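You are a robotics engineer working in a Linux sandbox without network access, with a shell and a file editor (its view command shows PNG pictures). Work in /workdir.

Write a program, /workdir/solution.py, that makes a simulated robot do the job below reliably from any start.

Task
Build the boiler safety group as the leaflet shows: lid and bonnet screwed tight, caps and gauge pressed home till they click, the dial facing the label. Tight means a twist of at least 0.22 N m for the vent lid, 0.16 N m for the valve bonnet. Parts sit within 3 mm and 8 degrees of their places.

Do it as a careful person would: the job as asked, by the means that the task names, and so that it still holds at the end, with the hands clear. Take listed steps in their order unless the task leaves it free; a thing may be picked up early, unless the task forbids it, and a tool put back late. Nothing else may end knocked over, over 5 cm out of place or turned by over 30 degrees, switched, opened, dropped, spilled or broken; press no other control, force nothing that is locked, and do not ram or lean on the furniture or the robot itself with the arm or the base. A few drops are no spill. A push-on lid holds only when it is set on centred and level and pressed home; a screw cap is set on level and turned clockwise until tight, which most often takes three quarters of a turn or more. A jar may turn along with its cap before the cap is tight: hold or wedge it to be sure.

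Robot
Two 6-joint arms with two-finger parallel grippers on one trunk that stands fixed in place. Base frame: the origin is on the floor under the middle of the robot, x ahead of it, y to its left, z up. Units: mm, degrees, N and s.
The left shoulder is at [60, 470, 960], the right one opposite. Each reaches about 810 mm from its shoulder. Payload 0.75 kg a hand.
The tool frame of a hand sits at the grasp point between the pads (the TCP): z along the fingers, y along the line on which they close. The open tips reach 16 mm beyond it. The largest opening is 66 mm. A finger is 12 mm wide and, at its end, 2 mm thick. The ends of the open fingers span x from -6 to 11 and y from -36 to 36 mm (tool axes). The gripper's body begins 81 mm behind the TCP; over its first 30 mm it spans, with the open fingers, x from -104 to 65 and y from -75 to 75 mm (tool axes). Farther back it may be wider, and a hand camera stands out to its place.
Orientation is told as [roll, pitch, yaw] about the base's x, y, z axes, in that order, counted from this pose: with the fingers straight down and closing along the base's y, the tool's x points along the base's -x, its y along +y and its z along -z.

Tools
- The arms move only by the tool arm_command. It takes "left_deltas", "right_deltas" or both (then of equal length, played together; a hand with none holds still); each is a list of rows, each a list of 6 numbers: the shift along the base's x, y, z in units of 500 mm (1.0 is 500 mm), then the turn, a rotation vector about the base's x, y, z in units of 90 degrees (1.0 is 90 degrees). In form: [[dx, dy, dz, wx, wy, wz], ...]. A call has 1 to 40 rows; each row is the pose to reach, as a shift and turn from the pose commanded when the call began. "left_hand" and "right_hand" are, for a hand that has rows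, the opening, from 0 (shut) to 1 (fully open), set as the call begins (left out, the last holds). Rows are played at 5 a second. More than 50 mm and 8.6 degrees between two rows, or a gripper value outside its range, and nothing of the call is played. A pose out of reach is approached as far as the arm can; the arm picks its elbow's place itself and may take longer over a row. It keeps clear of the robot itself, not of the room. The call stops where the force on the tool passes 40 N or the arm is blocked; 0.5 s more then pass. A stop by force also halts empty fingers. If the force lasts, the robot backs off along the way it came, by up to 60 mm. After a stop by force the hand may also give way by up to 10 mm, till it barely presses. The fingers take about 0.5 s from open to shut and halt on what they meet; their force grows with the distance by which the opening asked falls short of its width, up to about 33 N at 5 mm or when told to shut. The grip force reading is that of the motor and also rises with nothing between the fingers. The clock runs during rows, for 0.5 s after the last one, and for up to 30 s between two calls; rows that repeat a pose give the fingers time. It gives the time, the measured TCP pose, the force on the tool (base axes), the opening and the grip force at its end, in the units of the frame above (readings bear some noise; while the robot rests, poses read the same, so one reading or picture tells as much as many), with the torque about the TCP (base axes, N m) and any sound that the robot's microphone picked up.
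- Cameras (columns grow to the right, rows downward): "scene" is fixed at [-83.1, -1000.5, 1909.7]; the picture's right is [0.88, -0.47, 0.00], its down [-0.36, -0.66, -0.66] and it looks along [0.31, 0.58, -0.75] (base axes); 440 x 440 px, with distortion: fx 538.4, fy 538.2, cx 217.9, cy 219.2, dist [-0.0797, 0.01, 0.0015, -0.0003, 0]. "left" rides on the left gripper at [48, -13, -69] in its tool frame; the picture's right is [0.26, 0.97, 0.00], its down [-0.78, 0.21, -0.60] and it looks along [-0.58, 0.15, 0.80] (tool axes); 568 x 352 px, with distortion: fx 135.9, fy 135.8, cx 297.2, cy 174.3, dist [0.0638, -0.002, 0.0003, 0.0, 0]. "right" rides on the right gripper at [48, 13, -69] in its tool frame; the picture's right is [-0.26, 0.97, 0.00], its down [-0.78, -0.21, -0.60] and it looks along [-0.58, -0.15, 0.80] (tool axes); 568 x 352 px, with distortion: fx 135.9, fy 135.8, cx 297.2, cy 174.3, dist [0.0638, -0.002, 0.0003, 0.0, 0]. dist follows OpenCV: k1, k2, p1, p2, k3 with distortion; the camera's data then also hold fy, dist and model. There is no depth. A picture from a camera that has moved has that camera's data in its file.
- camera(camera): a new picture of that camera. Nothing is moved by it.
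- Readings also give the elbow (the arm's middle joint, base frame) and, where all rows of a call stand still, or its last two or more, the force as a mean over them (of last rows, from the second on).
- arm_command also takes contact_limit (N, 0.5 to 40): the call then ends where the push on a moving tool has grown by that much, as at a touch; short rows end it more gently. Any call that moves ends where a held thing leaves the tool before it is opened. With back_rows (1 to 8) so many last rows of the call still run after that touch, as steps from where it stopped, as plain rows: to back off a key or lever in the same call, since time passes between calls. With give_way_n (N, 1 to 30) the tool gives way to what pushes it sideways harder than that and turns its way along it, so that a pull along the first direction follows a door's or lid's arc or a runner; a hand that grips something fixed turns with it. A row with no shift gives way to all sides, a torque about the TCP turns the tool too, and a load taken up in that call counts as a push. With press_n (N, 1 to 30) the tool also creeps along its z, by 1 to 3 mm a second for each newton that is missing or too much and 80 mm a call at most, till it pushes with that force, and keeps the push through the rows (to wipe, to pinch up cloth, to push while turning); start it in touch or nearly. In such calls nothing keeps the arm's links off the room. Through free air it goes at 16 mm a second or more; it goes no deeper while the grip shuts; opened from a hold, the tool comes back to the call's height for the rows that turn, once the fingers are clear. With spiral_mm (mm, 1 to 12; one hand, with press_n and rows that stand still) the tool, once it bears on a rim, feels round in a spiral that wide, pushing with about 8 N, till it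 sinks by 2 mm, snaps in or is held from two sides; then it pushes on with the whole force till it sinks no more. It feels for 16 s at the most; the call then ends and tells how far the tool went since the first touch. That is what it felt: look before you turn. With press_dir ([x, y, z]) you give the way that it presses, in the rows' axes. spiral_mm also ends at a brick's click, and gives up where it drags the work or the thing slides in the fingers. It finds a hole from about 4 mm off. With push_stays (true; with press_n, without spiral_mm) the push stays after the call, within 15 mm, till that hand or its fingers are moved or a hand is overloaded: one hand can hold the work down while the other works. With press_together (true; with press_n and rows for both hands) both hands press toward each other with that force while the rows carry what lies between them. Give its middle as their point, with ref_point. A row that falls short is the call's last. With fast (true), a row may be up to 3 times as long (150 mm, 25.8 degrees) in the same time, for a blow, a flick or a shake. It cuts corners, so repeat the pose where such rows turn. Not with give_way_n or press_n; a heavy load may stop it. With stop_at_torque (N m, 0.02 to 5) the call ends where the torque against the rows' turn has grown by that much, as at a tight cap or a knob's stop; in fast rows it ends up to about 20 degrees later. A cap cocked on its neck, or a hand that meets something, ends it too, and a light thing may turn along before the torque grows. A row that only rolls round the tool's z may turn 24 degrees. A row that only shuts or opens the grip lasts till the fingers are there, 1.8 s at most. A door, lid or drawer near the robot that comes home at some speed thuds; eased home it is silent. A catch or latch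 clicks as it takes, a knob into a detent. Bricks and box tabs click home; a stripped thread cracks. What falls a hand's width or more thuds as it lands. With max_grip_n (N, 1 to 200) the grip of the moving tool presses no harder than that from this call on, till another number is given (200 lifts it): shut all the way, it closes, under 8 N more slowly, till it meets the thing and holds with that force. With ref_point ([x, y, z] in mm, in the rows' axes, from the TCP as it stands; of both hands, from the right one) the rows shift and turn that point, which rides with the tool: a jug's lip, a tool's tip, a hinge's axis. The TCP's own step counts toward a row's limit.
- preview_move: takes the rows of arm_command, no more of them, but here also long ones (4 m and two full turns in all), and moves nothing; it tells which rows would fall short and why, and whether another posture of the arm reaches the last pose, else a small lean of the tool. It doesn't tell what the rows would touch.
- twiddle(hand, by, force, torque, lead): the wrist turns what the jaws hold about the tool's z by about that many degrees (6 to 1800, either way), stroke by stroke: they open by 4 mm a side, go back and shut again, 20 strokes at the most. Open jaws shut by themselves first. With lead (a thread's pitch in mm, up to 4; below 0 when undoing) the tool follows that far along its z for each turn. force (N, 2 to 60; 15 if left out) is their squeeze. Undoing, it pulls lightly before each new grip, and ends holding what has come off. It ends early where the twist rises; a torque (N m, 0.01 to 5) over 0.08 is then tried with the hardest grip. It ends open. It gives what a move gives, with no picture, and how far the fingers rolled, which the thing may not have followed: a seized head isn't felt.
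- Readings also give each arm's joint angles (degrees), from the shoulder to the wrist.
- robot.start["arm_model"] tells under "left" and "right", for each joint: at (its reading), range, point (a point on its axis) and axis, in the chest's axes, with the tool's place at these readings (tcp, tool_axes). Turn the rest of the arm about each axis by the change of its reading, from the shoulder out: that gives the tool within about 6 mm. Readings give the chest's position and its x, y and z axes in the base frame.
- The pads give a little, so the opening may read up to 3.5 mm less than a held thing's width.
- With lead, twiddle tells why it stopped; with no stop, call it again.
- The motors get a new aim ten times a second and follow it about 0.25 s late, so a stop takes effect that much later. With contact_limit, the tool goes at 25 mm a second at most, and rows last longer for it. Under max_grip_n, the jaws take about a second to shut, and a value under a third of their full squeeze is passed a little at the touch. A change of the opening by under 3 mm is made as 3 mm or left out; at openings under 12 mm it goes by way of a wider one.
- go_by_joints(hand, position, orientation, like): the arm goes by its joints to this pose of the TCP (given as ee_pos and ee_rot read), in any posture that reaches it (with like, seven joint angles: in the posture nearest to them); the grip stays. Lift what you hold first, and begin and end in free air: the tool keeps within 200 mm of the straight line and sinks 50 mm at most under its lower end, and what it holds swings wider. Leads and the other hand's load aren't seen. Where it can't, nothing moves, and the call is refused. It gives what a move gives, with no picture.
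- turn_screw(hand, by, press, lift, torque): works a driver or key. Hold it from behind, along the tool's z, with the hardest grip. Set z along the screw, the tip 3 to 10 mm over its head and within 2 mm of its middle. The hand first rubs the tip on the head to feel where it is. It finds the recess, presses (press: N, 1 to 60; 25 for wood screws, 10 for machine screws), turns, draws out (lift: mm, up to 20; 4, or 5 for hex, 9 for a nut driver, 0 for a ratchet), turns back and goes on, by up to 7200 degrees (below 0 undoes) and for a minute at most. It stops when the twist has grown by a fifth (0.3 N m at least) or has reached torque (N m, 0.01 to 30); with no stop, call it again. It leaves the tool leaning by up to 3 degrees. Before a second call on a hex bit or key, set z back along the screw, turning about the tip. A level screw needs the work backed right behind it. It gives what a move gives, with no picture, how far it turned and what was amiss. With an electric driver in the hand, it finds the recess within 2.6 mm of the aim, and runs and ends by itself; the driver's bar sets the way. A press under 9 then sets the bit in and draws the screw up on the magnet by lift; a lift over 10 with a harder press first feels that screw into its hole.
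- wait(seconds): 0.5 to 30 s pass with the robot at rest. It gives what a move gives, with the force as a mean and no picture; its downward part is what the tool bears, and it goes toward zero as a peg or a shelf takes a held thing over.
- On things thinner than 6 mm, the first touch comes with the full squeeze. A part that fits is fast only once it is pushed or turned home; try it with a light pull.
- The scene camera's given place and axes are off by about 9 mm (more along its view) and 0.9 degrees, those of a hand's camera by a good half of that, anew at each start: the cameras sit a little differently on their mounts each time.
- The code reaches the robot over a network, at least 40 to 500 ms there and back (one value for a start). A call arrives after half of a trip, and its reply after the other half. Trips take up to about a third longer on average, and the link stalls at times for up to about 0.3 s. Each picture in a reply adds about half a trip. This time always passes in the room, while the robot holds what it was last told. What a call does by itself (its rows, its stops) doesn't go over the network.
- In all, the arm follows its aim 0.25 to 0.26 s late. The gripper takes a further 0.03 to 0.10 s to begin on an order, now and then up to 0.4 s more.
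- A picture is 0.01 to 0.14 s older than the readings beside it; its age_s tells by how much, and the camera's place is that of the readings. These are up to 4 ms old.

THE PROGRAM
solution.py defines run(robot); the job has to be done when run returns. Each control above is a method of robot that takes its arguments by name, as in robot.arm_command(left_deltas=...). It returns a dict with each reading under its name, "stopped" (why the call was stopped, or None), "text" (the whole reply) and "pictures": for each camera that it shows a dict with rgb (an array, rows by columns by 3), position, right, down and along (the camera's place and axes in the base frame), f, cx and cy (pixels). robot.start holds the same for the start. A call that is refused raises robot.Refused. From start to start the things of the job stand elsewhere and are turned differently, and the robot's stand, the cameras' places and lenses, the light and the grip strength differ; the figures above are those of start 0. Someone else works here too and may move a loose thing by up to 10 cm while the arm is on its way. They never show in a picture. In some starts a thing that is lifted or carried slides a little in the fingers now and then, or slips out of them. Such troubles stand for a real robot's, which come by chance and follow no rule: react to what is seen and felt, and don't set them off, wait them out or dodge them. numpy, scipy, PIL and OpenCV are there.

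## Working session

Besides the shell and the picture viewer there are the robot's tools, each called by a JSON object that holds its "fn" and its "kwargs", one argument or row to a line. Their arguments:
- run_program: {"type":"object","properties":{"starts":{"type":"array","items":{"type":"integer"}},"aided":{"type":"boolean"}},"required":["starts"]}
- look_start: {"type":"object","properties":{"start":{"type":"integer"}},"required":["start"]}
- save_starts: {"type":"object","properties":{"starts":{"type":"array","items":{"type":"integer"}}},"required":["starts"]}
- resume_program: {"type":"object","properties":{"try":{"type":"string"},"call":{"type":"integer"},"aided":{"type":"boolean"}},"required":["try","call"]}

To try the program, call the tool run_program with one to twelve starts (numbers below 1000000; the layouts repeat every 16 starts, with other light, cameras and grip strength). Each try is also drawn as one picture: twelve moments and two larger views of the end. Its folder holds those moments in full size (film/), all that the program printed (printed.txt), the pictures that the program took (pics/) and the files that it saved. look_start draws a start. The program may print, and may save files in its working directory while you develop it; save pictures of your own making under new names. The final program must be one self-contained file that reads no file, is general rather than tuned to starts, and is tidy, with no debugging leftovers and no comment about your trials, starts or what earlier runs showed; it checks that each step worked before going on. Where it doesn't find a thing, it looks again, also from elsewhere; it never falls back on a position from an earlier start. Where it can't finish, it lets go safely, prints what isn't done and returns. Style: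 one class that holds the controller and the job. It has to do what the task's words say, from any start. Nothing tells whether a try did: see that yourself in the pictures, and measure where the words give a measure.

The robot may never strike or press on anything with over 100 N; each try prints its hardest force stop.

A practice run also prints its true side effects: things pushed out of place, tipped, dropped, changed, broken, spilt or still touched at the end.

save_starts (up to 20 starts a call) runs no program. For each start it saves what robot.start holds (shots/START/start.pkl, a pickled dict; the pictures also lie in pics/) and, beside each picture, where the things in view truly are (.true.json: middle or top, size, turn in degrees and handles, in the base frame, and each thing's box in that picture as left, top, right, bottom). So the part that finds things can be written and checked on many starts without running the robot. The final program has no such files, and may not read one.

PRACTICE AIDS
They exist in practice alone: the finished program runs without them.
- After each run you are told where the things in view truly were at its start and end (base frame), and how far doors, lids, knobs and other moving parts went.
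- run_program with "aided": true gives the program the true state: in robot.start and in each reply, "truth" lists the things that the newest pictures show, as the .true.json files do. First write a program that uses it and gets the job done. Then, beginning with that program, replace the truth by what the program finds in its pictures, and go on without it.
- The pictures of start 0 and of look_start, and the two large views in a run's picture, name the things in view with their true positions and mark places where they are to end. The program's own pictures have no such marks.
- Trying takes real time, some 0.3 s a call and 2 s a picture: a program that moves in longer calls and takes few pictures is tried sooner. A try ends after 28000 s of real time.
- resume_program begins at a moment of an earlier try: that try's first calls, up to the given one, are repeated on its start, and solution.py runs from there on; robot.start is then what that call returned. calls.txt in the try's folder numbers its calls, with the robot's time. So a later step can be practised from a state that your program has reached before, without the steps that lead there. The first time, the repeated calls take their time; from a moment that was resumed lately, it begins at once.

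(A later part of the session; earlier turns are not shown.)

```bash
cd /workdir; ls; ls src dev; wc -l src/*; cat runs/032_start19/printed.txt | head -60; cat runs/032_start19/calls.txt | tail -60
```

```text
dev
pics
runs
shots
solution.py
src
start0
tools_montage.py
v
dev:
G.pkl
L.py
P.pkl
S.pkl
V.pkl
_lib.py
a1.py
a2.py
a3.py
a4.py
a5.py
a6.py
a7.py
a8.py
a9.py
b1.py
b2.py
b3.py
b4.py
b5.py
b6.py
b7.py
b8.py
b9.py
base.py
c1.py
c2.py
c3.py
c4.py
cams.pkl
d1.py
d10.py
d2.py
d3.py
d4.py
d5.py
d6.py
d7.py
d8.py
d9.py
dbg.py
e1.py
e2.py
e3.py
ed.py
edges.py
f1.py
f2.py
f3.py
fing.pkl
fing.py
g1.py
g2.py
g3.py
g4.py
g5.py
g6.py
g7.py
g8.py
g9.py
geo.py
kin.py
m.py
mk.py
mounts.pkl
o1.txt
o2.txt
rec.py
replay.py
rows.pkl
standp.pkl
standviews.pkl
surv.pkl
t.py
t0.py
vis.py
x1.py
x2.py
x3.py
x4.py
xh.py
y1.py
y2.py
y3.py
y4.py

src:
a_math.py
b_shapes.py
c_edges.py
d_parts.py
e_find.py
k_robot.py
l_find.py
m_plan.py
n_job.py
  173 src/a_math.py
   70 src/b_shapes.py
  277 src/c_edges.py
  119 src/d_parts.py
  132 src/e_find.py
  362 src/k_robot.py
   78 src/l_find.py
   83 src/m_plan.py
  160 src/n_job.py
 1454 total
right 5 121.88079628648259 -13.119203713517408
0 True 136 0.01 -0.02 [ 4.  5. -3.] yaw 138.0 tilt 0 foot 83.0 stand 28.0,17.0,11.0
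1 True -3 0.03 0.0 [-1. -0. -1.] yaw 104.0 tilt 0 foot 83.0 stand 30.0,18.0,13.0
2 True 139 0.03 -0.07 [2. 3. 1.] yaw 112.0 tilt 0 foot 83.0 stand 30.0,18.0,13.0
3 True 135 0.01 0.02 [-2. -2. -0.] yaw 59.0 tilt 0 foot 82.0 stand 30.0,18.0,13.0
4 True 123 0.06 0.01 [-1. -1.  1.] yaw 115.0 tilt 0 foot 83.0 stand 24.0,30.0,12.0 stops so far: 1
5 True 0 0.0 -0.02 [3. 4. 1.] yaw 115.0 tilt 0 foot 83.0 stand 24.0,30.0,12.0 stops so far: 1
6 True 135 0.0 -0.02 [-2. -4.  0.] yaw 109.0 tilt 0 foot 83.0 stand 24.0,30.0,12.0 stops so far: 1
7 True 127 -0.01 0.02 [-4. -7. -1.] yaw 110.0 tilt 0 foot 83.0 stand 24.0,30.0,12.0 stops so far: 1
8 True 14 0.01 0.02 [-4. -4.  0.] yaw 110.0 tilt 0 foot 83.0 stand 24.0,30.0,12.0 stops so far: 1
9 True 134 0.02 0.0 [-6. -7. -0.] yaw 109.0 tilt 0 foot 83.0 stand 24.0,30.0,12.0 stops so far: 1
10 True 130 0.01 0.03 [-4. -7.  1.] yaw 111.0 tilt 0 foot 83.0 stand 25.0,30.0,13.0 stops so far: 1
11 True 9 0.07 0.04 [-5. -7.  0.] yaw 111.0 tilt 0 foot 83.0 stand 25.0,30.0,13.0 stops so far: 1
12 True 135 0.0 0.04 [-5. -8. -1.] yaw 111.0 tilt 0 foot 83.0 stand 25.0,30.0,13.0 stops so far: 1
13 True 135 0.0 0.02 [-4. -6. -0.] yaw 111.0 tilt 0 foot 83.0 stand 25.0,30.0,13.0 stops so far: 1
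STATE s10 call 285 t 661.5
-0.01 yaw 111.0 tilt 0 foot 83.0 stand 25.0,30.0,13.0
3 2.5 0.02 [ 8.  8. -1.] 0.56 yaw 111.0 tilt 0 foot 83.0 stand 25.0,30.0,13.0 stops so far: 1
6 3.0 0.03 [-6. -7. -0.] 0.47 yaw 111.0 tilt 0 foot 83.0 stand 25.0,30.0,13.0 stops so far: 1
9 3.1 0.0 [ 7.  8. -1.] 0.35 yaw 111.0 tilt 0 foot 83.0 stand 25.0,30.0,13.0 stops so far: 1
12 2.9 -0.04 [ 0. -0.  2.] 0.42 yaw 111.0 tilt 0 foot 83.0 stand 25.0,30.0,13.0 stops so far: 1
15 3.0 -0.02 [-2. -2.  1.] 0.32 yaw 111.0 tilt 0 foot 83.0 stand 25.0,30.0,13.0 stops so far: 1
18 3.1 0.03 [ 7.  9. -2.] 0.27 yaw 111.0 tilt 0 foot 83.0 stand 25.0,30.0,13.0 stops so far: 1
21 3.0 -0.03 [ 6.  7. -0.] 0.23 yaw 111.0 tilt 0 foot 83.0 stand 25.0,30.0,13.0 stops so far: 1
24 2.9 -0.01 [ 2.  3. -3.] 0.38 yaw 111.0 tilt 0 foot 83.0 stand 25.0,30.0,13.0 stops so far: 1
27 3.1 -0.01 [ 6.  7. -1.] 0.25 yaw 111.0 tilt 0 foot 83.0 stand 25.0,30.0,13.0 stops so far: 1
30 2.6 -0.01 [ 6.  6. -1.] 0.71 yaw 111.0 tilt 0 foot 83.0 stand 25.0,30.0,13.0 stops so far: 1
33 3.3 -0.01 [ 7.  8. -1.] 0.53 yaw 111.0 tilt 0 foot 83.0 stand 25.0,30.0,13.0 stops so far: 1
36 3.2 -0.01 [ 6.  8. -0.] 0.40 yaw 111.0 tilt 0 foot 83.0 stand 25.0,30.0,13.0 stops so far: 1
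39 3.1 0.04 [ 6.  8. -1.] 0.25 yaw 111.0 tilt 0 foot 83.0 stand 25.0,30.0,13.0 stops so far: 1
240 517.0 s arm_command
241 519.1 s arm_command
242 525.0 s arm_command
243 527.0 s arm_command
244 533.1 s arm_command
245 534.4 s arm_command
246 535.7 s arm_command
247 537.6 s arm_command
248 543.8 s arm_command
249 546.3 s arm_command
250 547.6 s arm_command
251 549.4 s arm_command
252 550.8 s arm_command
253 552.7 s arm_command
254 561.8 s arm_command
255 563.3 s arm_command
256 565.2 s arm_command
257 571.2 s arm_command
258 572.5 s arm_command
259 573.8 s arm_command
260 576.1 s arm_command
261 582.1 s arm_command
262 584.5 s arm_command
263 590.4 s arm_command
264 591.6 s arm_command
265 592.9 s arm_command
266 595.1 s arm_command
267 601.2 s arm_command
268 603.4 s arm_command
269 604.5 s arm_command
270 606.0 s arm_command
271 607.3 s arm_command
272 609.5 s arm_command
273 618.5 s arm_command
274 620.2 s arm_command
275 622.3 s arm_command
276 628.2 s arm_command
277 629.5 s arm_command
278 631.6 s arm_command
279 637.5 s arm_command
280 639.7 s arm_command
281 645.6 s arm_command
282 647.5 s arm_command
283 653.5 s arm_command
284 655.6 s arm_command
285 661.5 s arm_command
286 663.7 s arm_command
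287 665.2 s arm_command
288 666.7 s arm_command
289 668.2 s arm_command
290 669.8 s arm_command
291 671.3 s arm_command
292 672.8 s arm_command
293 674.3 s arm_command
294 675.8 s arm_command
295 677.4 s arm_command
296 678.9 s arm_command
297 680.4 s arm_command
298 682.0 s arm_command
299 683.5 s arm_command
```

```bash
cd /workdir; cat src/a_math.py src/b_shapes.py src/d_parts.py
```

```text
"""Builds the boiler safety group with two arms and their hand cameras.

Units are mm, degrees and N. Poses are 4 x 4 matrices. The work frame has its origin on the kit board under the
middle of the stand, x away from the label, y toward the vent and z up.
"""
from types import SimpleNamespace as Item

import cv2
import numpy as np
from scipy.spatial.distance import cdist
from scipy.spatial.transform import Rotation

X, Y, Z = np.eye(3)


# ---------------------------------------------------------------------------------------------------- poses

def unit(v):
    return v / np.maximum(np.linalg.norm(v, axis=-1, keepdims=True), 1e-12)


def pose(place=(0, 0, 0), axes=np.eye(3)):
    place, axes = np.asarray(place, float), np.asarray(axes, float)
    out = np.zeros(np.broadcast_shapes(place.shape[:-1], axes.shape[:-2]) + (4, 4))
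    out[..., :3, :3], out[..., :3, 3], out[..., 3, 3] = axes, place, 1
    return out


def turn(vector):
    """Rotation matrices of rotation vectors."""
    vector = np.array(vector, float)
    return Rotation.from_rotvec(vector.reshape(-1, 3), degrees=True).as_matrix().reshape(vector.shape + (3,))


def spin(axis, angle):
    """The pose that is turned about the x, y or z axis (0, 1, 2)."""
    angle = np.radians(angle)
    i, j = (axis + 1) % 3, (axis + 2) % 3
    out = pose(np.zeros(np.shape(angle) + (3,)))
    out[..., i, i] = out[..., j, j] = np.cos(angle)
    out[..., j, i], out[..., i, j] = np.sin(angle), -np.sin(angle)
    return out


def rise(height):
    return pose(np.multiply.outer(height, Z))


def invert(frame):
    axes = frame[..., :3, :3].swapaxes(-1, -2)
    return pose(-(axes @ frame[..., :3, 3:])[..., 0], axes)


def carry(frame, points):
    return points @ frame[..., :3, :3].swapaxes(-1, -2) + (frame[..., None, :3, 3] if np.ndim(points) > 1
                                                           else frame[..., :3, 3])


def nudge(frame, step):
    """Shifts a pose by step[:3] and turns it about its origin by step[3:]."""
    step = np.asarray(step, float)
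    return pose(frame[..., :3, 3] + step[..., :3], turn(step[..., 3:]) @ frame[..., :3, :3])


def gap(goal, start):
    """The step that nudges start onto goal."""
    rotation = goal[..., :3, :3] @ start[..., :3, :3].swapaxes(-1, -2)
    vector = Rotation.from_matrix(rotation.reshape(-1, 3, 3)).as_rotvec(degrees=True)
    return np.concatenate([goal[..., :3, 3] - start[..., :3, 3], vector.reshape(rotation.shape[:-1])], -1)


def angle_between(a, b):
    return np.degrees(np.arccos(np.clip(np.sum(unit(a) * unit(b), -1), -1, 1)))


def swing(a, b):
    """The shortest rotation vector that takes direction a to direction b."""
    return unit(np.cross(a, b) + 1e-9 * X) * angle_between(a, b)[..., None]


def heading(v):
    return np.degrees(np.arctan2(v[..., 1], v[..., 0]))


def wrap(angle):
    return (angle + 180) % 360 - 180


def mesh(*ranges):
    """All combinations of the given values, one per row."""
    return np.stack(np.meshgrid(*ranges, indexing='ij'), -1).reshape(-1, len(ranges)).astype(float)


def aim(place, azimuth, lean):
    """A tool pose whose fingers point down, leaning toward the azimuth, with the camera on the low side."""
    return pose(place) @ spin(2, azimuth) @ spin(1, 180 - np.asarray(lean, float))


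# ------------------------------------------------------------------------------------------------------ arms

SHOULDERS = {'left': np.array([60., 470, 960]), 'right': np.array([60., -470, 960])}
UPPER_ARM, ELBOW_BEND, FOREARM, HAND_LENGTH = 305.7, 11.3, 299.95, 199.8
JOINT_LOW = np.array([-150., -60, 31, -120, 6, -165])
JOINT_HIGH = np.array([150., 69.5, 150, 120, 115, 165])
JOINT_STIFFNESS = np.array([2.5, 4.9, 4.5, 1., 2.4, .7])
MAX_OPENING = 66.


def links(q, stretch=(0, 0)):
    """The frames of the six joints and of the tool, seen from the shoulder."""
    q, stretch = np.moveaxis(np.asarray(q, float), -1, 0), np.moveaxis(np.asarray(stretch, float), -1, 0)
    waist = spin(2, q[0])
    shoulder = waist @ spin(1, q[1] + ELBOW_BEND)
    elbow = shoulder @ rise(UPPER_ARM + stretch[0]) @ spin(1, q[2] - ELBOW_BEND)
    forearm = elbow @ rise(FOREARM + stretch[1]) @ spin(2, q[3])
    wrist = forearm @ spin(1, q[4])
    flange = wrist @ spin(2, q[5])
    return waist, shoulder, elbow, forearm, wrist, flange, flange @ rise(HAND_LENGTH)


def joints_for(tool, stretch=(0, 0)):
    """Inverse of links, with the elbow up and the wrist bent down. Out of reach, the elbow comes out straight."""
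    upper, fore = UPPER_ARM + stretch[0], FOREARM + stretch[1]
    wrist = tool[..., :3, 3] - HAND_LENGTH * tool[..., :3, 2]
    bend = np.arccos(np.clip((np.sum(wrist ** 2, -1) - upper ** 2 - fore ** 2) / (2 * upper * fore), -1, 1))
    lean = (np.arctan2(np.hypot(wrist[..., 0], wrist[..., 1]), wrist[..., 2])
            - np.arctan2(fore * np.sin(bend), upper + fore * np.cos(bend)))
    waist, lean, bend = heading(wrist), np.degrees(lean), np.degrees(bend)
    rest = spin(1, -lean - bend) @ spin(2, -waist) @ tool
    return np.stack([waist, lean - ELBOW_BEND, bend + ELBOW_BEND, heading(rest[..., :3, 2]),
                     angle_between(rest[..., :3, 2], Z), heading(rest[..., 2, :3] * [-1, 1, 1])], -1)


def joint_room(q):
    """Degrees left to the nearest joint limit."""
    return np.minimum(q - JOINT_LOW, JOINT_HIGH - q).min(-1)


def joint_torques(q, force, place):
    """Torques (N m) at the joints of a force that acts at a place seen from the shoulder."""
    return np.stack([np.sum(frame[..., :3, axis] * np.cross(place - frame[..., :3, 3], force), -1) / 1000
                     for frame, axis in zip(links(q), (2, 1, 1, 2, 1, 2))], -1)


def joint_sag(q):
    """Degrees by which the joints hang under their command."""
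    frames = links(q)
    hand = joint_torques(q, -8.8 * Z, carry(frames[5], 75 * Z))
    forearm = joint_torques(q, -7.4 * Z, carry(frames[2], 150 * Z)) * [1, 1, 1, 0, 0, 0]
    upper = joint_torques(q, -7.8 * Z, carry(frames[1], 215 * Z)) * [1, 1, 0, 0, 0, 0]
    return (hand + forearm + upper) * [0, .14, .13, 1., .38, 0]


def joint_play(q):
    """Degrees by which friction holds each moving joint behind its command."""
    return np.array([.13, .1, .25, .2, .25, .08]) + abs(joint_sag(q)) * [0, .62, 0, 0, 0, 0]


# An arm's errors: joint zeros (6), shoulder place and turn (6), link lengths (2), tool place and turn (6).
ARM_ERROR_SPREAD = np.array([1, .6, .6, 2.5, 1.8, 3, 5, 4, 2, .25, .25, .25, 1.2, 1.2, .7, .7, .7, .2, .2, .2])


def arm_frames(side, errors, layout):
    """The shoulder in the work frame and the true tool in the read one. The layout is the stand's x, y, z, yaw."""
    work = pose(layout[..., :3]) @ spin(2, layout[..., 3])
    return invert(work) @ nudge(pose(SHOULDERS[side]), errors[..., 6:12]), nudge(np.eye(4), errors[..., 14:])


def true_tool(side, q, errors, layout):
    shoulder, tool = arm_frames(side, errors, layout)
    return shoulder @ links(q + errors[..., :6], errors[..., 12:14])[-1] @ tool


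# ---------------------------------------------------------------------------------------------------- things

def log_colour(rgb):
    """Log brightness, a red-to-green and a blue-to-yellow balance."""
    red, green, blue = np.moveaxis(np.log(np.maximum(np.asarray(rgb, np.float32), 0) + 8), -1, 0)
    return np.stack([green, red - green + .55 * (blue - green), blue - green], -1)


def board_colour(tones):
    """The commonest log colour among pixels that ought to show the board. It serves as the white balance."""
    guess = np.median(tones, 0)
    for width in (2, 1.5, 1, 1):
        near = np.all(abs(tones - guess) < width * np.array([.3, .03, .06]), 1)
        guess = np.median(tones[near], 0) if near.any() else guess
    return guess


# Log colour of each material against the board's, and its spread.
COLOURS = {
    'wood': ((-.08, 0, 0), (.16, .025, .035)), 'bench': ((-.37, -.175, .17), (.18, .025, .035)),
    'plate': ((-.65, -.065, .37), (.25, .025, .04)), 'rim': ((-1.14, -.02, .22), (.2, .04, .06)),
    'brass': ((-.3, -.15, -.36), (.7, .06, .16)), 'white': ((0, 0, .22), (.22, .025, .04)),
    'black': ((-1, .01, .2), (.28, .035, .08)), 'red': ((-.8, .68, .14), (.35, .16, .09)),
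    'fibre': ((-.65, .5, .08), (.2, .12, .06)), 'steel': ((-.35, .01, .19), (.3, .025, .045)),
    'oak': ((-.45, .05, -.09), (.3, .03, .06)), 'finger': ((-1.6, 0, .22), (.4, .07, .1)),
    'room': ((-.2, 0, .2), (.8, .08, .12))}
MATERIAL = {name: k for k, name in enumerate(COLOURS)}
COLOUR_MEAN, COLOUR_SPREAD = np.array(list(COLOURS.values())).swapaxes(0, 1)
COLOUR_STEP = COLOUR_MEAN[:, None] - COLOUR_MEAN
CONTRAST = COLOUR_STEP / (COLOUR_SPREAD[:, None] ** 2 + COLOUR_SPREAD ** 2)
CONTRAST /= np.sum(CONTRAST * COLOUR_STEP, -1, keepdims=True) + 1e-9


def disc(material, radius, low, high, at=(0, 0, 0), axis=2, bore=0, exact=True):
    """A cylinder along an axis. Only the edges of exact solids are measured against."""
    axes = np.roll(np.eye(3), 2 - axis, 1)
    return Item(material=MATERIAL[material], pose=pose(at + axes[:, 2] * (low + high) / 2, axes), round=True,
                half=np.array([radius, radius, (high - low) / 2]), bore=bore, exact=exact)


def block(material, low, high, exact=True):
    return Item(material=MATERIAL[material], pose=pose(np.add(low, high) / 2), round=False,
                half=np.subtract(high, low) / 2, bore=0, exact=exact)


BENCH_TOP, PLATE_TOP = -12., 12.
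WORKSPACE = np.array([[-200, -560], [235, 560]])
VENT, SOCKET, VALVE = 75 * Y, 0 * Y, -75 * Y
BOARD = Item(name='board', pose=np.eye(4), solids=[
    block('wood', (-120, -370, BENCH_TOP), (180, 370, 0)),
    block('bench', (-166, -900, -40), (600, 900, BENCH_TOP), exact=False),
    block('oak', (86.3, 176.3, 0), (134.2, 224.2, 18)), block('oak', (-70, 279, 0), (-10, 285, 8), exact=False),
    block('oak', (-70, 295, 0), (-10, 301, 8), exact=False), disc('oak', 3.4, 0, 13, (-40, -200, 0), exact=False),
    disc('oak', 15, 0, 2.5, (40, -290, 0), bore=11, exact=False)])
STAND = Item(name='stand', pose=np.eye(4), solids=[
    block('plate', (-55, -120, 11.1), (55, 120, 11.5)), block('rim', (-55, -120, 0), (55, 120, 11.1), exact=False),
    block('white', (-51.7, -55.3, 11.3), (-38.3, 55.3, 12.3)), disc('brass', 17, 11, 31, exact=False),
    block('brass', (-14.95, -83.5, 30.7), (14.95, 83.2, 54.1)), disc('brass', 11.8, 54, 71.7, SOCKET, bore=5.2),
    disc('brass', 24.8, 54.1, 87.9, VENT, bore=17.5), disc('brass', 20.6, 87.5, 99.9, VENT, bore=17.5),
    disc('brass', 18.85, 50.1, 77.6, VALVE, bore=11.3), disc('brass', 14.9, 77, 89.6, VALVE, bore=11.3),
    disc('brass', 15, -120, -80, (0, 0, 63), 1, exact=False)])

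# A finger in the tool frame, y counted from its pad: sections of z, x from, x to, y from, y to.
FINGER = np.array([[16, -2.6, 7.4, 0, 1.5], [-17, -14, 14.2, 3, 14.7], [-35, -20.5, 17, 5, 31],
                   [-50, -25.5, 29, 6, 26], [-85, -38, 12, 8, 44]])
HAND_BODY = [block('finger', (-27, -78, -112), (35, 78, -79)), block('finger', (35, -30, -100), (70, 30, -62)),
             block('finger', (-114, -32, -147), (0, 32, -88)), block('finger', (-42, -36, -300), (42, 36, -110))]
FINGER_CORNERS = np.array([[7.4, .4, 16.1], [-2.4, .1, 15.8], [-24.5, 6.2, -47.1], [14.2, 14.7, -16.7]])


# ----------------------------------------------------------------------------------------------------- parts

# Places on the pads (x, z in the tool frame) that may meet a part, and how much each is disliked.
PAD_SPOTS = ((2.4, 0, 0), (2.4, 6, .7), (2.4, 10.5, 2), (2.4, 14, 5), (5.5, 14.3, 6), (-.7, 14.3, 6))


def grips_on(holds):
    """Every pose of a part in the tool frame. A hold is a frame whose y is the closing line, a width and a cost."""
    pitches = np.arange(-180, 180, 5.)
    rows = [(pose((x, 0, z)) @ invert(frame @ aim(0 * Z, 0, pitches)), width, cost + dislike)
            for frame, width, cost in holds for x, z, dislike in PAD_SPOTS]
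    poses, widths, costs = zip(*rows)
    return Item(pose=np.concatenate(poses), width=np.repeat(widths, len(pitches)), cost=np.repeat(costs, len(pitches)))


def corners(solid):
    """Points that span a solid."""
    ring = spin(2, np.arange(0, 360, 30.))[:, :3, 0] if solid.round else mesh([-1, 1], [-1, 1], [0])
    return carry(solid.pose, np.vstack([ring - Z, ring + Z]) * solid.half)


def make_parts():
    """The kit's parts. Each has its origin in the middle of its lower end and its axis along z."""
    def part(name, height, area, tilts, holds, solids, squeeze=200, round=True):
        hull = np.vstack([corners(solid) for solid in solids])
        return Item(name=name, height=height, area=area, tilts=tilts, solids=solids, grips=grips_on(holds), hull=hull,
                    size=np.linalg.norm(hull - height / 2 * Z, axis=1).max(), squeeze=squeeze, round=round,
                    pose=None, grip=None, seat=None)

    def across(height, width, cost=0):
        return rise(height), width, cost

    def end_to_end(height):
        return rise(height / 2) @ spin(0, 90), height, 15
    dial = rise(48)
    return [
        part('float', 48, 1200, (0, 90), [across(23, 33.2), across(41, 11.6, 1)],
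             [disc('white', 16.6, 1, 28), disc('white', 15.5, 0, 29.5), disc('white', 5.8, 29, 47),
              disc('white', 4.5, 29, 48)]),
        part('fibre washer', 3, 550, (0,), [across(1.8, 50)], [disc('fibre', 25, 0, 3, bore=21.4)], squeeze=8),
        part('vent lid', 32, 2000, (0, 90), [across(13, 50.2)],
             [disc('brass', 25.1, 0, 20.7), disc('brass', 23.5, 0, 22.3), disc('brass', 4.5, 19, 31),
              disc('brass', 3.5, 19, 32)]),
        part('vent cap', 15, 280, (0, 90), [across(8.5, 16.4)], [disc('black', 8.2, 0, 13.5), disc('black', 7, 0, 15)]),
        part('valve spindle', 60, 450, (0, 97), [across(48, 6)],
             [disc('brass', 10, 2, 4.8), disc('brass', 3, 4, 59.6), disc('black', 9.8, 0, 2)]),
        part('spring', 34, 450, (0, 90), [across(24, 14.6)], [disc('steel', 7.3, 1, 33)]),
        part('spring collar', 9, 300, (0, 90), [across(5, 18.8)], [disc('brass', 9.4, 0, 9)]),
        part('valve bonnet', 52, 1600, (0, 93), [across(30, 34.6), across(19, 34.6, 3), across(37, 34.6, 3), across(7, 37.4, 8), across(47, 14, 14), end_to_end(52)],
             [disc('black', 18.7, 0, 13.5), disc('black', 17.3, 13, 41.6), disc('black', 7, 40, 52)]),
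        part('valve cap', 18, 800, (0, 90), [across(10, 30.2)], [disc('red', 15.1, 0, 16.3), disc('red', 13.5, 0, 18)]),
        part('pressure gauge', 73, 1900, (0, 90, -90),
             [(dial @ spin(0, roll + flip), 49.6, (roll / 20) ** 2) for roll in range(-60, 61, 15) for flip in (0, 180)]
             + [(dial @ spin(2, side), 23.6, 0) for side in (-90, 90)],
             [disc('black', 24.8, -9, 9, 48 * Z, 0), disc('black', 22.4, 0, 11.6, 48 * Z, 0),
              disc('steel', 25, -12, -9, 48 * Z, 0), block('brass', (-6.2, -6.2, 13.3), (6.2, 6.2, 25)),
              disc('brass', 5, .5, 13.3)], round=False)]


# The leaflet's order: each part's site, and the height of its foot at the mouth, when set on and when home.
STEPS = (('float', VENT, 100.5, 60, 60), ('fibre washer', VENT, 100.5, 88, 88), ('vent lid', VENT, 100.5, 95, 91),
         ('vent cap', VENT, 123, 117, 114), ('valve spindle', VALVE, 90, 66, 66), ('spring', VALVE, 126, 72, 72),
         ('spring collar', VALVE, 126, 106, 106), ('valve bonnet', VALVE, 126, 84, 78), ('valve cap', VALVE, 130, 124, 120),
         ('pressure gauge', SOCKET, 72, 64, 60))
PECKS = np.array([[0, 0, 0], [0, 0, 0], [1, 0, 0], [-1, 0, 0], [0, 1, 0], [0, -1, 0], [0, 0, 0], [1.2, 1.2, 0],
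                  [-1.2, -1.2, 0], [1.2, -1.2, 0], [-1.2, 1.2, 0]])


# ------------------------------------------------------------------------------------------- room for the hand

MAP_CORNER, MAP_SHAPE, MAP_STEP = np.array([-330., -680]), (380, 680), 2.
NEIGHBOURS = Item(pose=np.eye(4), solids=[block('room', (100, 478, 0), (215, 680, 62))])


def heights(bodies):
    """A map of the highest point above each place, with the leaflet as a slope behind the board."""
    places = MAP_CORNER + MAP_STEP * mesh(*map(np.arange, MAP_SHAPE)).reshape(*MAP_SHAPE, 2)
    top = np.clip((places[..., 0] - 225) / .36, -60, 260).astype(np.float32)
    for body in bodies:
        for solid in body.solids:
            frame = body.pose @ solid.pose
            reach = abs(frame[:2, :3]) @ solid.half
            low, high = np.maximum((frame[:2, 3] + [-reach, reach] - MAP_CORNER) // MAP_STEP, 0).astype(int)
            window = np.s_[low[0]:high[0] + 2, low[1]:high[1] + 2]
            starts = np.insert(places[window], 2, 400, -1)
            if starts.size:
                depth = cast([Item(pose=body.pose, solids=[solid])], starts, -Z)[0]
                top[window] = np.maximum(top[window], 400 - depth.reshape(starts.shape[:2]))
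    return top


def widened(top, margin):
    size = 2 * round(margin / MAP_STEP) + 1
    return cv2.dilate(top, cv2.getStructuringElement(cv2.MORPH_ELLIPSE, (size, size)))


def headroom(top, points):
    """How far the lowest of each set of points lies above the map."""
    cells = np.clip(np.rint((points[..., :2] - MAP_CORNER) / MAP_STEP).astype(int), 0, np.subtract(MAP_SHAPE, 1))
    return (points[..., 2] - top[cells[..., 0], cells[..., 1]]).min(-1)


def finger_points(opening, reach=-60):
    """Points on both fingers, up to the given z of the tool, for each of several openings."""
    z, share_x, share_y, side = mesh([z for z in (16, 11, 5, -2, -10, -18, -27, -37, -48, -60) if z >= reach],
                                     [0, .33, .67, 1], [0, 1], [-1, 1]).T
    back, front, inner, outer = (np.interp(-z, -FINGER[:, 0], column) for column in FINGER.T[1:])
    points = np.c_[back + share_x * (front - back), side * (inner + share_y * (outer - inner)), z]
    return points + np.multiply.outer(np.asarray(opening) / 2, side[:, None] * Y)


def hand_points(sign):
    """Points on the rail, the camera, its housing and the wrist."""
    return np.vstack([mesh([-25, 4, 33], np.linspace(-76, 76, 11), [-81, -111]),
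                      mesh([44, 68], np.array([-2, -26]) * sign, [-68, -92]),
                      mesh([-112, -92, -71, -50], [-28, -9, 9, 28], [-92, -118, -145]),
                      mesh([-40, 40], [-30, 0, 30], [-130, -160, -190, -220, -245])])
```

```bash
cd /workdir; cat src/k_robot.py
```

```text
# ------------------------------------------------------------------------------------------------- the builder

class Trouble(Exception):
    """A step did not work out."""


class SafetyGroupBuilder:
    TRAVEL_HEIGHT = 215.
    MODEL_NOISE = variance(.45, .1)
    SURVEY_PLACES = ((120, 450), (150, 250), (130, 60), (-120, 120), (-120, 400))

    def __init__(self, robot):
        self.robot = robot
        self.arms = [Item(side=side, sign=sign, errors=np.zeros(20), offset=np.zeros(6), play=np.zeros(6), load=None,
                          balance=np.array([5.15, .01, -.27]), mount=None, rays=None)
                     for side, sign in (('left', 1), ('right', -1))]
        self.layout = self.rough_layout = np.array([480., 0, 732, 0])
        self.clicks, self.watcher = 0, None
        self.read(robot.start)
        for arm in self.arms:
            arm.drawn_mount = invert(self.read_tool(arm)) @ self.read_camera(robot.start['pictures'][arm.side])
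        self.prior = np.diag(np.r_[80, 80, 4, 15, ARM_ERROR_SPREAD, ARM_ERROR_SPREAD] ** -2.)
        self.doubt = np.linalg.inv(self.prior)
        self.sightings, self.views = [], []
        self.stand, self.stand_pushed = Item(**vars(STAND)), False
        self.parts = {part.name: part for part in make_parts()}

    # ------------------------------------------------------------------------------------------------ readings

    def read(self, reply):
        """Takes in a reply. The joints are fitted to both their own readings and the tool's."""
        self.reply = reply
        self.clicks += 'snap' in reply['text']
        for arm in self.arms:
            joints = np.delete(reply[arm.side + '_joint angles'], 2) * [-arm.sign, 1, 1, -arm.sign, 1, -arm.sign]
            axes = Rotation.from_euler('xyz', reply[arm.side + '_ee_rot'], degrees=True).as_matrix() * [-1, 1, -1]
            tools = links(joints + np.vstack([np.zeros(6), .01 * np.eye(6)]))[-1]
            weight = np.repeat([.15, 1], 3)
            slope = gap(tools[1:], tools[0]) / .01 * weight
            miss = gap(pose(reply[arm.side + '_ee_pos'] - SHOULDERS[arm.side], axes), tools[0]) * weight
            arm.joints = joints + np.linalg.solve(slope @ slope.T + np.eye(6), slope @ miss)
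            arm.opening = reply[arm.side + '_gripper_width']
            arm.force = reply[arm.side + '_force'] @ spin(2, self.layout[3])[:3, :3]

    @staticmethod
    def read_tool(arm):
        return pose(SHOULDERS[arm.side]) @ links(arm.joints)[-1]

    @staticmethod
    def read_camera(picture):
        left, _, right = np.linalg.svd(np.c_[picture['right'], picture['down'], picture['along']])
        return pose(picture['position'], left @ right)

    def tool(self, arm, joints=None):
        """The true pose of the tool in the work frame."""
        return nudge(true_tool(arm.side, arm.joints if joints is None else joints, arm.errors, self.layout), arm.offset)

    def joints_at(self, arm, tool):
        shoulder, tip = arm_frames(arm.side, arm.errors, self.layout)
        return joints_for(invert(shoulder) @ nudge(tool, -arm.offset) @ invert(tip), arm.errors[12:14]) - arm.errors[:6]

    def shoulder(self, arm):
        return arm_frames(arm.side, arm.errors, self.layout)[0][:3, 3]

    def outward(self, arm, place):
        """The azimuth from the shoulder to a place."""
        return heading(place - self.shoulder(arm))

    # -------------------------------------------------------------------------------------------------- moving

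    @staticmethod
    def stride(path, step, turn_step):
        """The length of each leg of a joint path, in steps of the given shift or turn."""
        tools = links(path)[-1]
        moves = gap(tools[1:], tools[:-1])
        return np.maximum(np.linalg.norm(moves[:, :3], axis=1) / step, np.linalg.norm(moves[:, 3:], axis=1) / turn_step)

    def send(self, arm, commands, opening=None, **options):
        """Plays joint commands, given without sag, as rows. Returns whether all of them were played."""
        commands = np.vstack([arm.joints + arm.play, commands])
        parts = np.ceil(self.stride(commands, 45, 7.8) / (3 if options.get('fast') else 1) + 1e-9).astype(int)
        commands = np.vstack([np.linspace(a, b, n + 1)[1:] for a, b, n in zip(commands, commands[1:], parts)])
        for first in range(0, len(commands), 40):
            chunk = np.vstack([arm.joints + arm.play, commands[first:first + 40]])
            tools = links(chunk - joint_sag(np.vstack([arm.joints, chunk[1:]])))[-1]
            options[arm.side + '_deltas'] = (gap(tools[1:], tools[0]) / ([500] * 3 + [90] * 3)).tolist()
            if opening is not None:
                options[arm.side + '_hand'] = float(np.clip(opening / MAX_OPENING, 0, 1))
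            self.read(self.robot.arm_command(**options))
            arm.play = chunk[-1] - arm.joints
            if 'commanded pose is now the measured' in self.reply['text']:
                arm.play = joint_sag(arm.joints)
            if self.reply['stopped']:
                return False
        return True

    def follow(self, arm, path, hold=1, free=True, share=1, push=0, **options):
        """Follows joint positions, leading each joint by a share of its play and by what it yields under a push
        downward. In free air, what is left over is learnt."""
        band = joint_play(arm.joints)
        lead, place, commands = np.clip(arm.play / band, -1, 1), arm.joints, []
        for joints, band in zip(path, joint_play(path)):
            moves = abs(joints - place) > .02
            lead, place = np.where(moves, share * np.sign(joints - place), lead), np.where(moves, joints, place)
            commands.append(joints + lead * band)
        commands = np.array(commands + commands[-1:] * hold)
        if push:
            yielding = joint_torques(commands, -push * Z, links(commands)[-1][:, :3, 3]) / JOINT_STIFFNESS
            commands += yielding * np.minimum(np.arange(1, len(commands) + 1) / 3, 1)[:, None]
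        done = self.send(arm, commands, **options)
        if done and free:
            arm.play = lead * band
        return done

    def paced(self, arm, path, step, turn_step):
        """Rows along a joint path that start and end gently."""
        path = np.vstack([arm.joints, path])
        length = np.r_[0, np.cumsum(self.stride(path, step, turn_step) + 1e-9)]
        count = int(np.ceil(length[-1] + 1))
        pace = np.cumsum(np.minimum(np.minimum(np.arange(count) + .8, np.arange(count)[::-1] + .35), 1))
        return np.array([np.interp(pace / pace[-1] * length[-1], length, column) for column in path.T]).T

    def line(self, arm, start, goal):
        """Joint positions along a straight line, pulled in where it is out of reach."""
        tools = nudge(start, np.linspace(0, 1, 13)[1:, None] * gap(goal, start))
        return np.clip(self.joints_at(arm, tools), JOINT_LOW - 2, JOINT_HIGH + .5)

    def slide(self, arm, goal, step=25, **options):
        """A straight move; step is the length of a row."""
        path = self.paced(arm, self.line(arm, self.tool(arm), goal), step, min(step / 2, 6))
        return self.follow(arm, path, **options)

    def travel(self, arm, goal, **options):
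        """Up, across above everything on the board, and down."""
        start = self.tool(arm)
        moves = gap(goal, start)
        if np.linalg.norm(moves[:2]) < 25 and np.linalg.norm(moves[3:]) < 15:
            path = self.line(arm, start, goal)
        else:
            arm.offset = np.zeros(6)
            start = self.tool(arm)
            above = [rise(max(self.TRAVEL_HEIGHT - tool[2, 3], 0)) @ tool for tool in (start, goal)]
            up, down = self.line(arm, start, above[0]), self.line(arm, goal, above[1])[::-1]
            across = self.tool(arm, np.linspace(up[-1], down[0], 25))
            across[:, 2, 3] = np.maximum(across[:, 2, 3], self.TRAVEL_HEIGHT)
            across = np.clip(self.joints_at(arm, across), JOINT_LOW - 2, JOINT_HIGH + .5)
            path = np.vstack([up, across, down, self.joints_at(arm, goal)])
        if not self.follow(arm, self.paced(arm, path, 55, 13), hold=2, fast=True, **options):
            raise Trouble(f'the {arm.side} arm was stopped on its way')

    def steer(self, arm, goal, point, tolerance, tries=4):
        """Trims a point of the tool toward its place in the goal pose. The joints stick, so it takes a few tries."""
        for _ in range(tries):
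            miss = carry(goal, point) - carry(self.tool(arm), point)
            if np.hypot(*miss[:2]) < tolerance and abs(miss[2]) < 2 * tolerance:
                break
            miss[2] *= abs(miss[2]) > 1.2 * tolerance
            self.follow(arm, self.joints_at(arm, pose(miss) @ self.tool(arm))[None], share=.75)

    def set_fingers(self, arm, opening, rows=2, **options):
        self.send(arm, np.tile(arm.joints + arm.play, (rows, 1)), opening, **options)

    def park_pose(self, arm):
        joints = np.array([-8. * arm.sign, -15, 112, 0, 80, 0])
        return self.tool(arm, joints)

    def park(self, arm):
        self.watcher = None
        if abs(self.joints_at(arm, self.park_pose(arm)) - arm.joints).max() > 5:
            self.travel(arm, self.park_pose(arm))

    def other(self, arm):
        return self.arms[arm is self.arms[0]]

    def make_way(self, arm):
        self.park(self.other(arm))

    # ------------------------------------------------------------------------------------------------- looking

    def snap(self, arm):
        """A picture from a hand's camera, placed as the arm's model says."""
        picture = self.robot.camera(camera=arm.side)['pictures'][arm.side]
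        joints = joints_for(pose(-SHOULDERS[arm.side]) @ self.read_camera(picture) @ invert(arm.drawn_mount))
        arm.play, arm.joints = arm.play + arm.joints - joints, joints
        rgb = picture['rgb'].astype(np.float32)
        view = Item(arm=arm, rgb=rgb, joints=joints, opening=arm.opening, distortion=np.array(picture['dist'], float),
                    focal=np.array([picture['f'], picture['fy']]), centre=np.array([picture['cx'], picture['cy']]),
                    hidden=np.zeros(rgb.shape[:2], np.uint8), shares=None)
        height, width = view.hidden.shape
        if arm.rays is None:
            arm.rays = sight_lines(view, mesh(np.arange(.5, height, 2), np.arange(.5, width, 2))[:, ::-1].copy())
        view.balance = arm.balance
        if arm.mount is None:
            arm.mount = camera_mount([view], arm.drawn_mount)
        view.camera = self.tool(arm) @ arm.mount
        covered = behind_fingers(arm.mount[:3, 3], arm.rays @ arm.mount[:3, :3].T, arm.opening)
        other = self.other(arm)
        seen_from = invert(self.tool(other)) @ view.camera
        if np.linalg.norm(seen_from[:3, 3]) < 400:
            rays = arm.rays @ seen_from[:3, :3].T
            covered |= behind_fingers(seen_from[:3, 3], rays, other.opening)
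            covered |= np.isfinite(cast([Item(pose=np.eye(4), solids=HAND_BODY)], seen_from[:3, 3], rays)[0])
        view.hidden = cv2.dilate(np.kron(covered.reshape(height // 2, -1), np.ones((2, 2))).astype(np.uint8),
                                 np.ones((5, 5)))
        view.hidden[:3] = view.hidden[-3:] = view.hidden[:, :3] = view.hidden[:, -3:] = 1
        expected = cast(self.world()[:2], view.camera[:3, 3], arm.rays[::7] @ view.camera[:3, :3].T)[1]
        board = (expected == MATERIAL['wood']) & (view.hidden[::2, ::2].ravel()[::7] == 0)
        if board.sum() > 80:
            arm.balance = view.balance = board_colour(log_colour(cv2.blur(rgb, (3, 3))[::2, ::2].reshape(-1, 3)[::7][board]))
        return view

    def world(self):
        """Everything whose place is known."""
        for arm in self.arms:
            if arm.load:
                arm.load.pose = self.tool(arm) @ arm.load.grip
        for part in self.fitted():
            part.pose = self.stand.pose @ part.seat
        return [BOARD, self.stand] + [part for part in self.parts.values() if part.pose is not None]

    def fitted(self):
        return [part for part in self.parts.values() if part.seat is not None]

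    def camera_model(self, arm, joints):
        """Camera poses at the joint positions, and their derivatives by the layout and both arms' errors."""
        own = np.r_[:4, np.arange(20) + (4 if arm is self.arms[0] else 24)]
        values = np.r_[self.layout, arm.errors] + np.vstack([np.zeros(24), .01 * np.eye(24)])[:, None]
        cameras = true_tool(arm.side, joints, values[..., 4:], values[..., :4]) @ arm.mount
        slopes = np.zeros((len(joints), 6, 44))
        slopes[..., own] = gap(cameras[1:], cameras[0]).transpose(1, 2, 0) / .01
        return cameras[0], slopes

    def calibrate(self):
        """Fits the stand's place and both arms' errors to all camera poses that were measured so far."""
        for _ in range(4 if len(self.sightings) < 8 else 1):
            values = np.r_[self.layout, self.arms[0].errors, self.arms[1].errors]
            firmness, pull = self.prior.copy(), self.prior @ (np.r_[self.rough_layout, np.zeros(40)] - values)
            for arm in self.arms:
                own = [sighting for sighting in self.sightings if sighting.side == arm.side]
                if not own:
                    continue
                cameras, slopes = self.camera_model(arm, np.array([sighting.joints for sighting in own]))
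                for sighting, camera, slope in zip(own, cameras, slopes):
                    miss = gap(sighting.pose, camera)
                    weight = 1 / (1 + miss @ sighting.information @ miss / 30) if sighting.used else 1
                    firmness += weight * slope.T @ sighting.information @ slope
                    pull += weight * slope.T @ (sighting.pull + sighting.information @ miss)
            self.doubt = np.linalg.inv(firmness)
            self.layout, self.arms[0].errors, self.arms[1].errors = np.split(values + self.doubt @ pull, [4, 24])
        self.sightings[-1].used = True

    def locate(self, view):
        """Finds a view's true camera pose from the board and the stand, and learns from it."""
        arm, world = view.arm, self.world()
        (camera,), (slope,) = self.camera_model(arm, view.joints[None])
        spread = slope @ self.doubt @ slope.T + self.MODEL_NOISE

        def measure(frame, radius):
            view.camera = frame
            found = []
            for body in (BOARD, self.stand):
                edges = contour(view, body, world, 2.5 if radius < 5 else 5)
                found.append((-edge_motion(edges, frame[:3, 3]), *find_edges(view, edges, radius)))
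            return map(np.concatenate, zip(*found))
        rough = np.sqrt(np.trace(spread[3:, 3:])) > 1
        fit = align(camera, spread, measure, (30, 22, 16, 12, 8, 6, 4, 3, 2, 2) if rough else (5, 3, 2))
        view.camera, view.support = fit.pose, fit.support
        if fit.support * fit.count > (150 if rough else 40) and fit.support > .35:
            soften = np.linalg.inv(np.eye(6) + fit.information @ self.MODEL_NOISE)
            self.sightings.append(Item(side=arm.side, joints=view.joints, pose=fit.pose, used=False,
                                       information=soften @ fit.information, pull=soften @ fit.pull))
            self.calibrate()
        elif rough:
            return False
        else:
            view.camera = camera
        arm.offset = gap(view.camera @ invert(arm.mount), true_tool(arm.side, view.joints, arm.errors, self.layout))
        self.views = self.views[-23:] + [view]
        return True

    def look(self, arm):
        view = self.snap(arm)
        if self.stand_pushed:
            fit_body(self.stand, [view], self.world(), variance([4, 4, .01], [.01, .01, 2]), (12, 8, 5, 3, 2))
            self.stand_pushed = False
        if not self.locate(view):
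            raise Trouble('the stand is not where it was seen')
        return view

    def lookouts(self, arm, place, distances, azimuths):
        """Tool poses from which the camera looks past the fingers at a place, and how awkward each of them is."""
        azimuth, lean, ahead, distance = mesh(azimuths, range(-20, 71, 5), range(-5, 30, 5), distances).T
        tools = aim(place, self.outward(arm, place) + azimuth, lean)
        sight = (tools @ spin(1, -ahead))[:, :3, 2]
        tools[:, :3, 3] += place - distance[:, None] * sight - carry(tools, arm.drawn_mount[:3, 3])
        points = carry(tools, np.vstack([finger_points(MAX_OPENING)[::3], hand_points(arm.sign)]))
        blocked = headroom(widened(heights(self.world() + [NEIGHBOURS]), 24), points) < 25
        joints = self.joints_at(arm, tools)
        cost = .7 * abs(ahead - 10) + .4 * (distance - distances[0]) + 1e3 * blocked + 500 * (joint_room(joints) < 4)
        return Item(tool=tools, joints=joints, azimuth=azimuth, sight=sight, slant=lean + ahead, cost=cost)

    def lookout(self, arm, place, distance, turned=0, slant=15):
        """The best tool pose to see a place from about that distance, side and slant."""
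        found = self.lookouts(arm, place, distance + np.array([0, 40, 80]), turned + np.arange(-40, 41, 20))
        return found.tool[np.argmin(found.cost + abs(found.slant - slant) + .3 * abs(found.azimuth - turned))]

    def arm_points(self, arm, joints):
        """Points on the hand, and points along the forearm."""
        tool = self.tool(arm, joints)
        frames = links(joints)
        elbow, wrist = ((tool @ invert(frames[-1]) @ frames[k])[..., None, :3, 3] for k in (2, 4))
        hand = carry(tool, np.vstack([finger_points(MAX_OPENING)[::7], hand_points(arm.sign)[::2]]))
        return hand, elbow + np.linspace(0, 1, 7)[:, None] * (wrist - elbow)

    def watch(self, arm, place):
        """Sets the other hand where its camera sees a place on the stand from the side of the working hand."""
        other, tool = self.other(arm), self.tool(arm)
        found = self.lookouts(other, place, [170, 200, 230, 270], np.arange(-60, 61, 10))
        skew = abs(angle_between(found.sight * [1, 1, 0], np.cross(Z, tool[:3, 1])) - 80)
        cost = found.cost + .6 * abs(found.slant - 58) + .5 * skew
        hand, forearm = (points.reshape(-1, 3) for points in
                         self.arm_points(arm, self.joints_at(arm, rise(np.array([-70, -35, 0, 30])) @ tool)))
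        for k in np.argsort(cost)[:(cost < 300).sum()]:
            own_hand, own_forearm = self.arm_points(other, found.joints[k])
            if min(cdist(own_hand, hand).min() - 45, cdist(own_hand, forearm).min() - 80,
                   cdist(own_forearm, hand).min() - 80, cdist(own_forearm, forearm).min() - 120) > 0:
                self.travel(other, found.tool[k], opening=MAX_OPENING)
                self.watcher = other
                return

    def look_at(self, arm, place, distance, turned=0, slant=15):
        self.make_way(arm)
        self.travel(arm, self.lookout(arm, np.asarray(place, float), distance, turned, slant), opening=MAX_OPENING)
        return self.look(arm)

    def find_bearings(self):
        """Finds the stand, calibrates both arms and their cameras against it and looks over the bench."""
        for arm in self.arms:
            self.park(arm)
        for arm in self.arms:
            views = []
            for shift in ((0, 60), (60, 0), (-60, 120), (0, -60)):
                self.travel(arm, self.lookout(arm, np.array([shift[0], arm.sign * shift[1], 0]), 320, slant=25), opening=MAX_OPENING)
                views.append(self.snap(arm))
                if not self.sightings:
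                    found, score = find_stand(views[-1])
                    if score < .08:
                        continue
                    place = carry(pose(self.layout[:3]) @ spin(2, self.layout[3]), np.r_[found[:2], 0])
                    self.layout = self.rough_layout = np.r_[place, self.layout[3] + found[2]]
                if self.locate(views[-1]):
                    break
            else:
                raise Trouble('the stand was not found')
            for x, y, distance, turned in ((0, 40, 230, 35), (40, 130, 260, -35), (30, 310, 250, 0)):
                views.append(self.look_at(arm, (x, arm.sign * y, 0), distance, arm.sign * turned))
                arm.mount = camera_mount(views, arm.drawn_mount)
                self.calibrate()
            for x, y in self.SURVEY_PLACES:
                self.look_at(arm, (x, arm.sign * y, 0), 260)
            self.park(arm)
```

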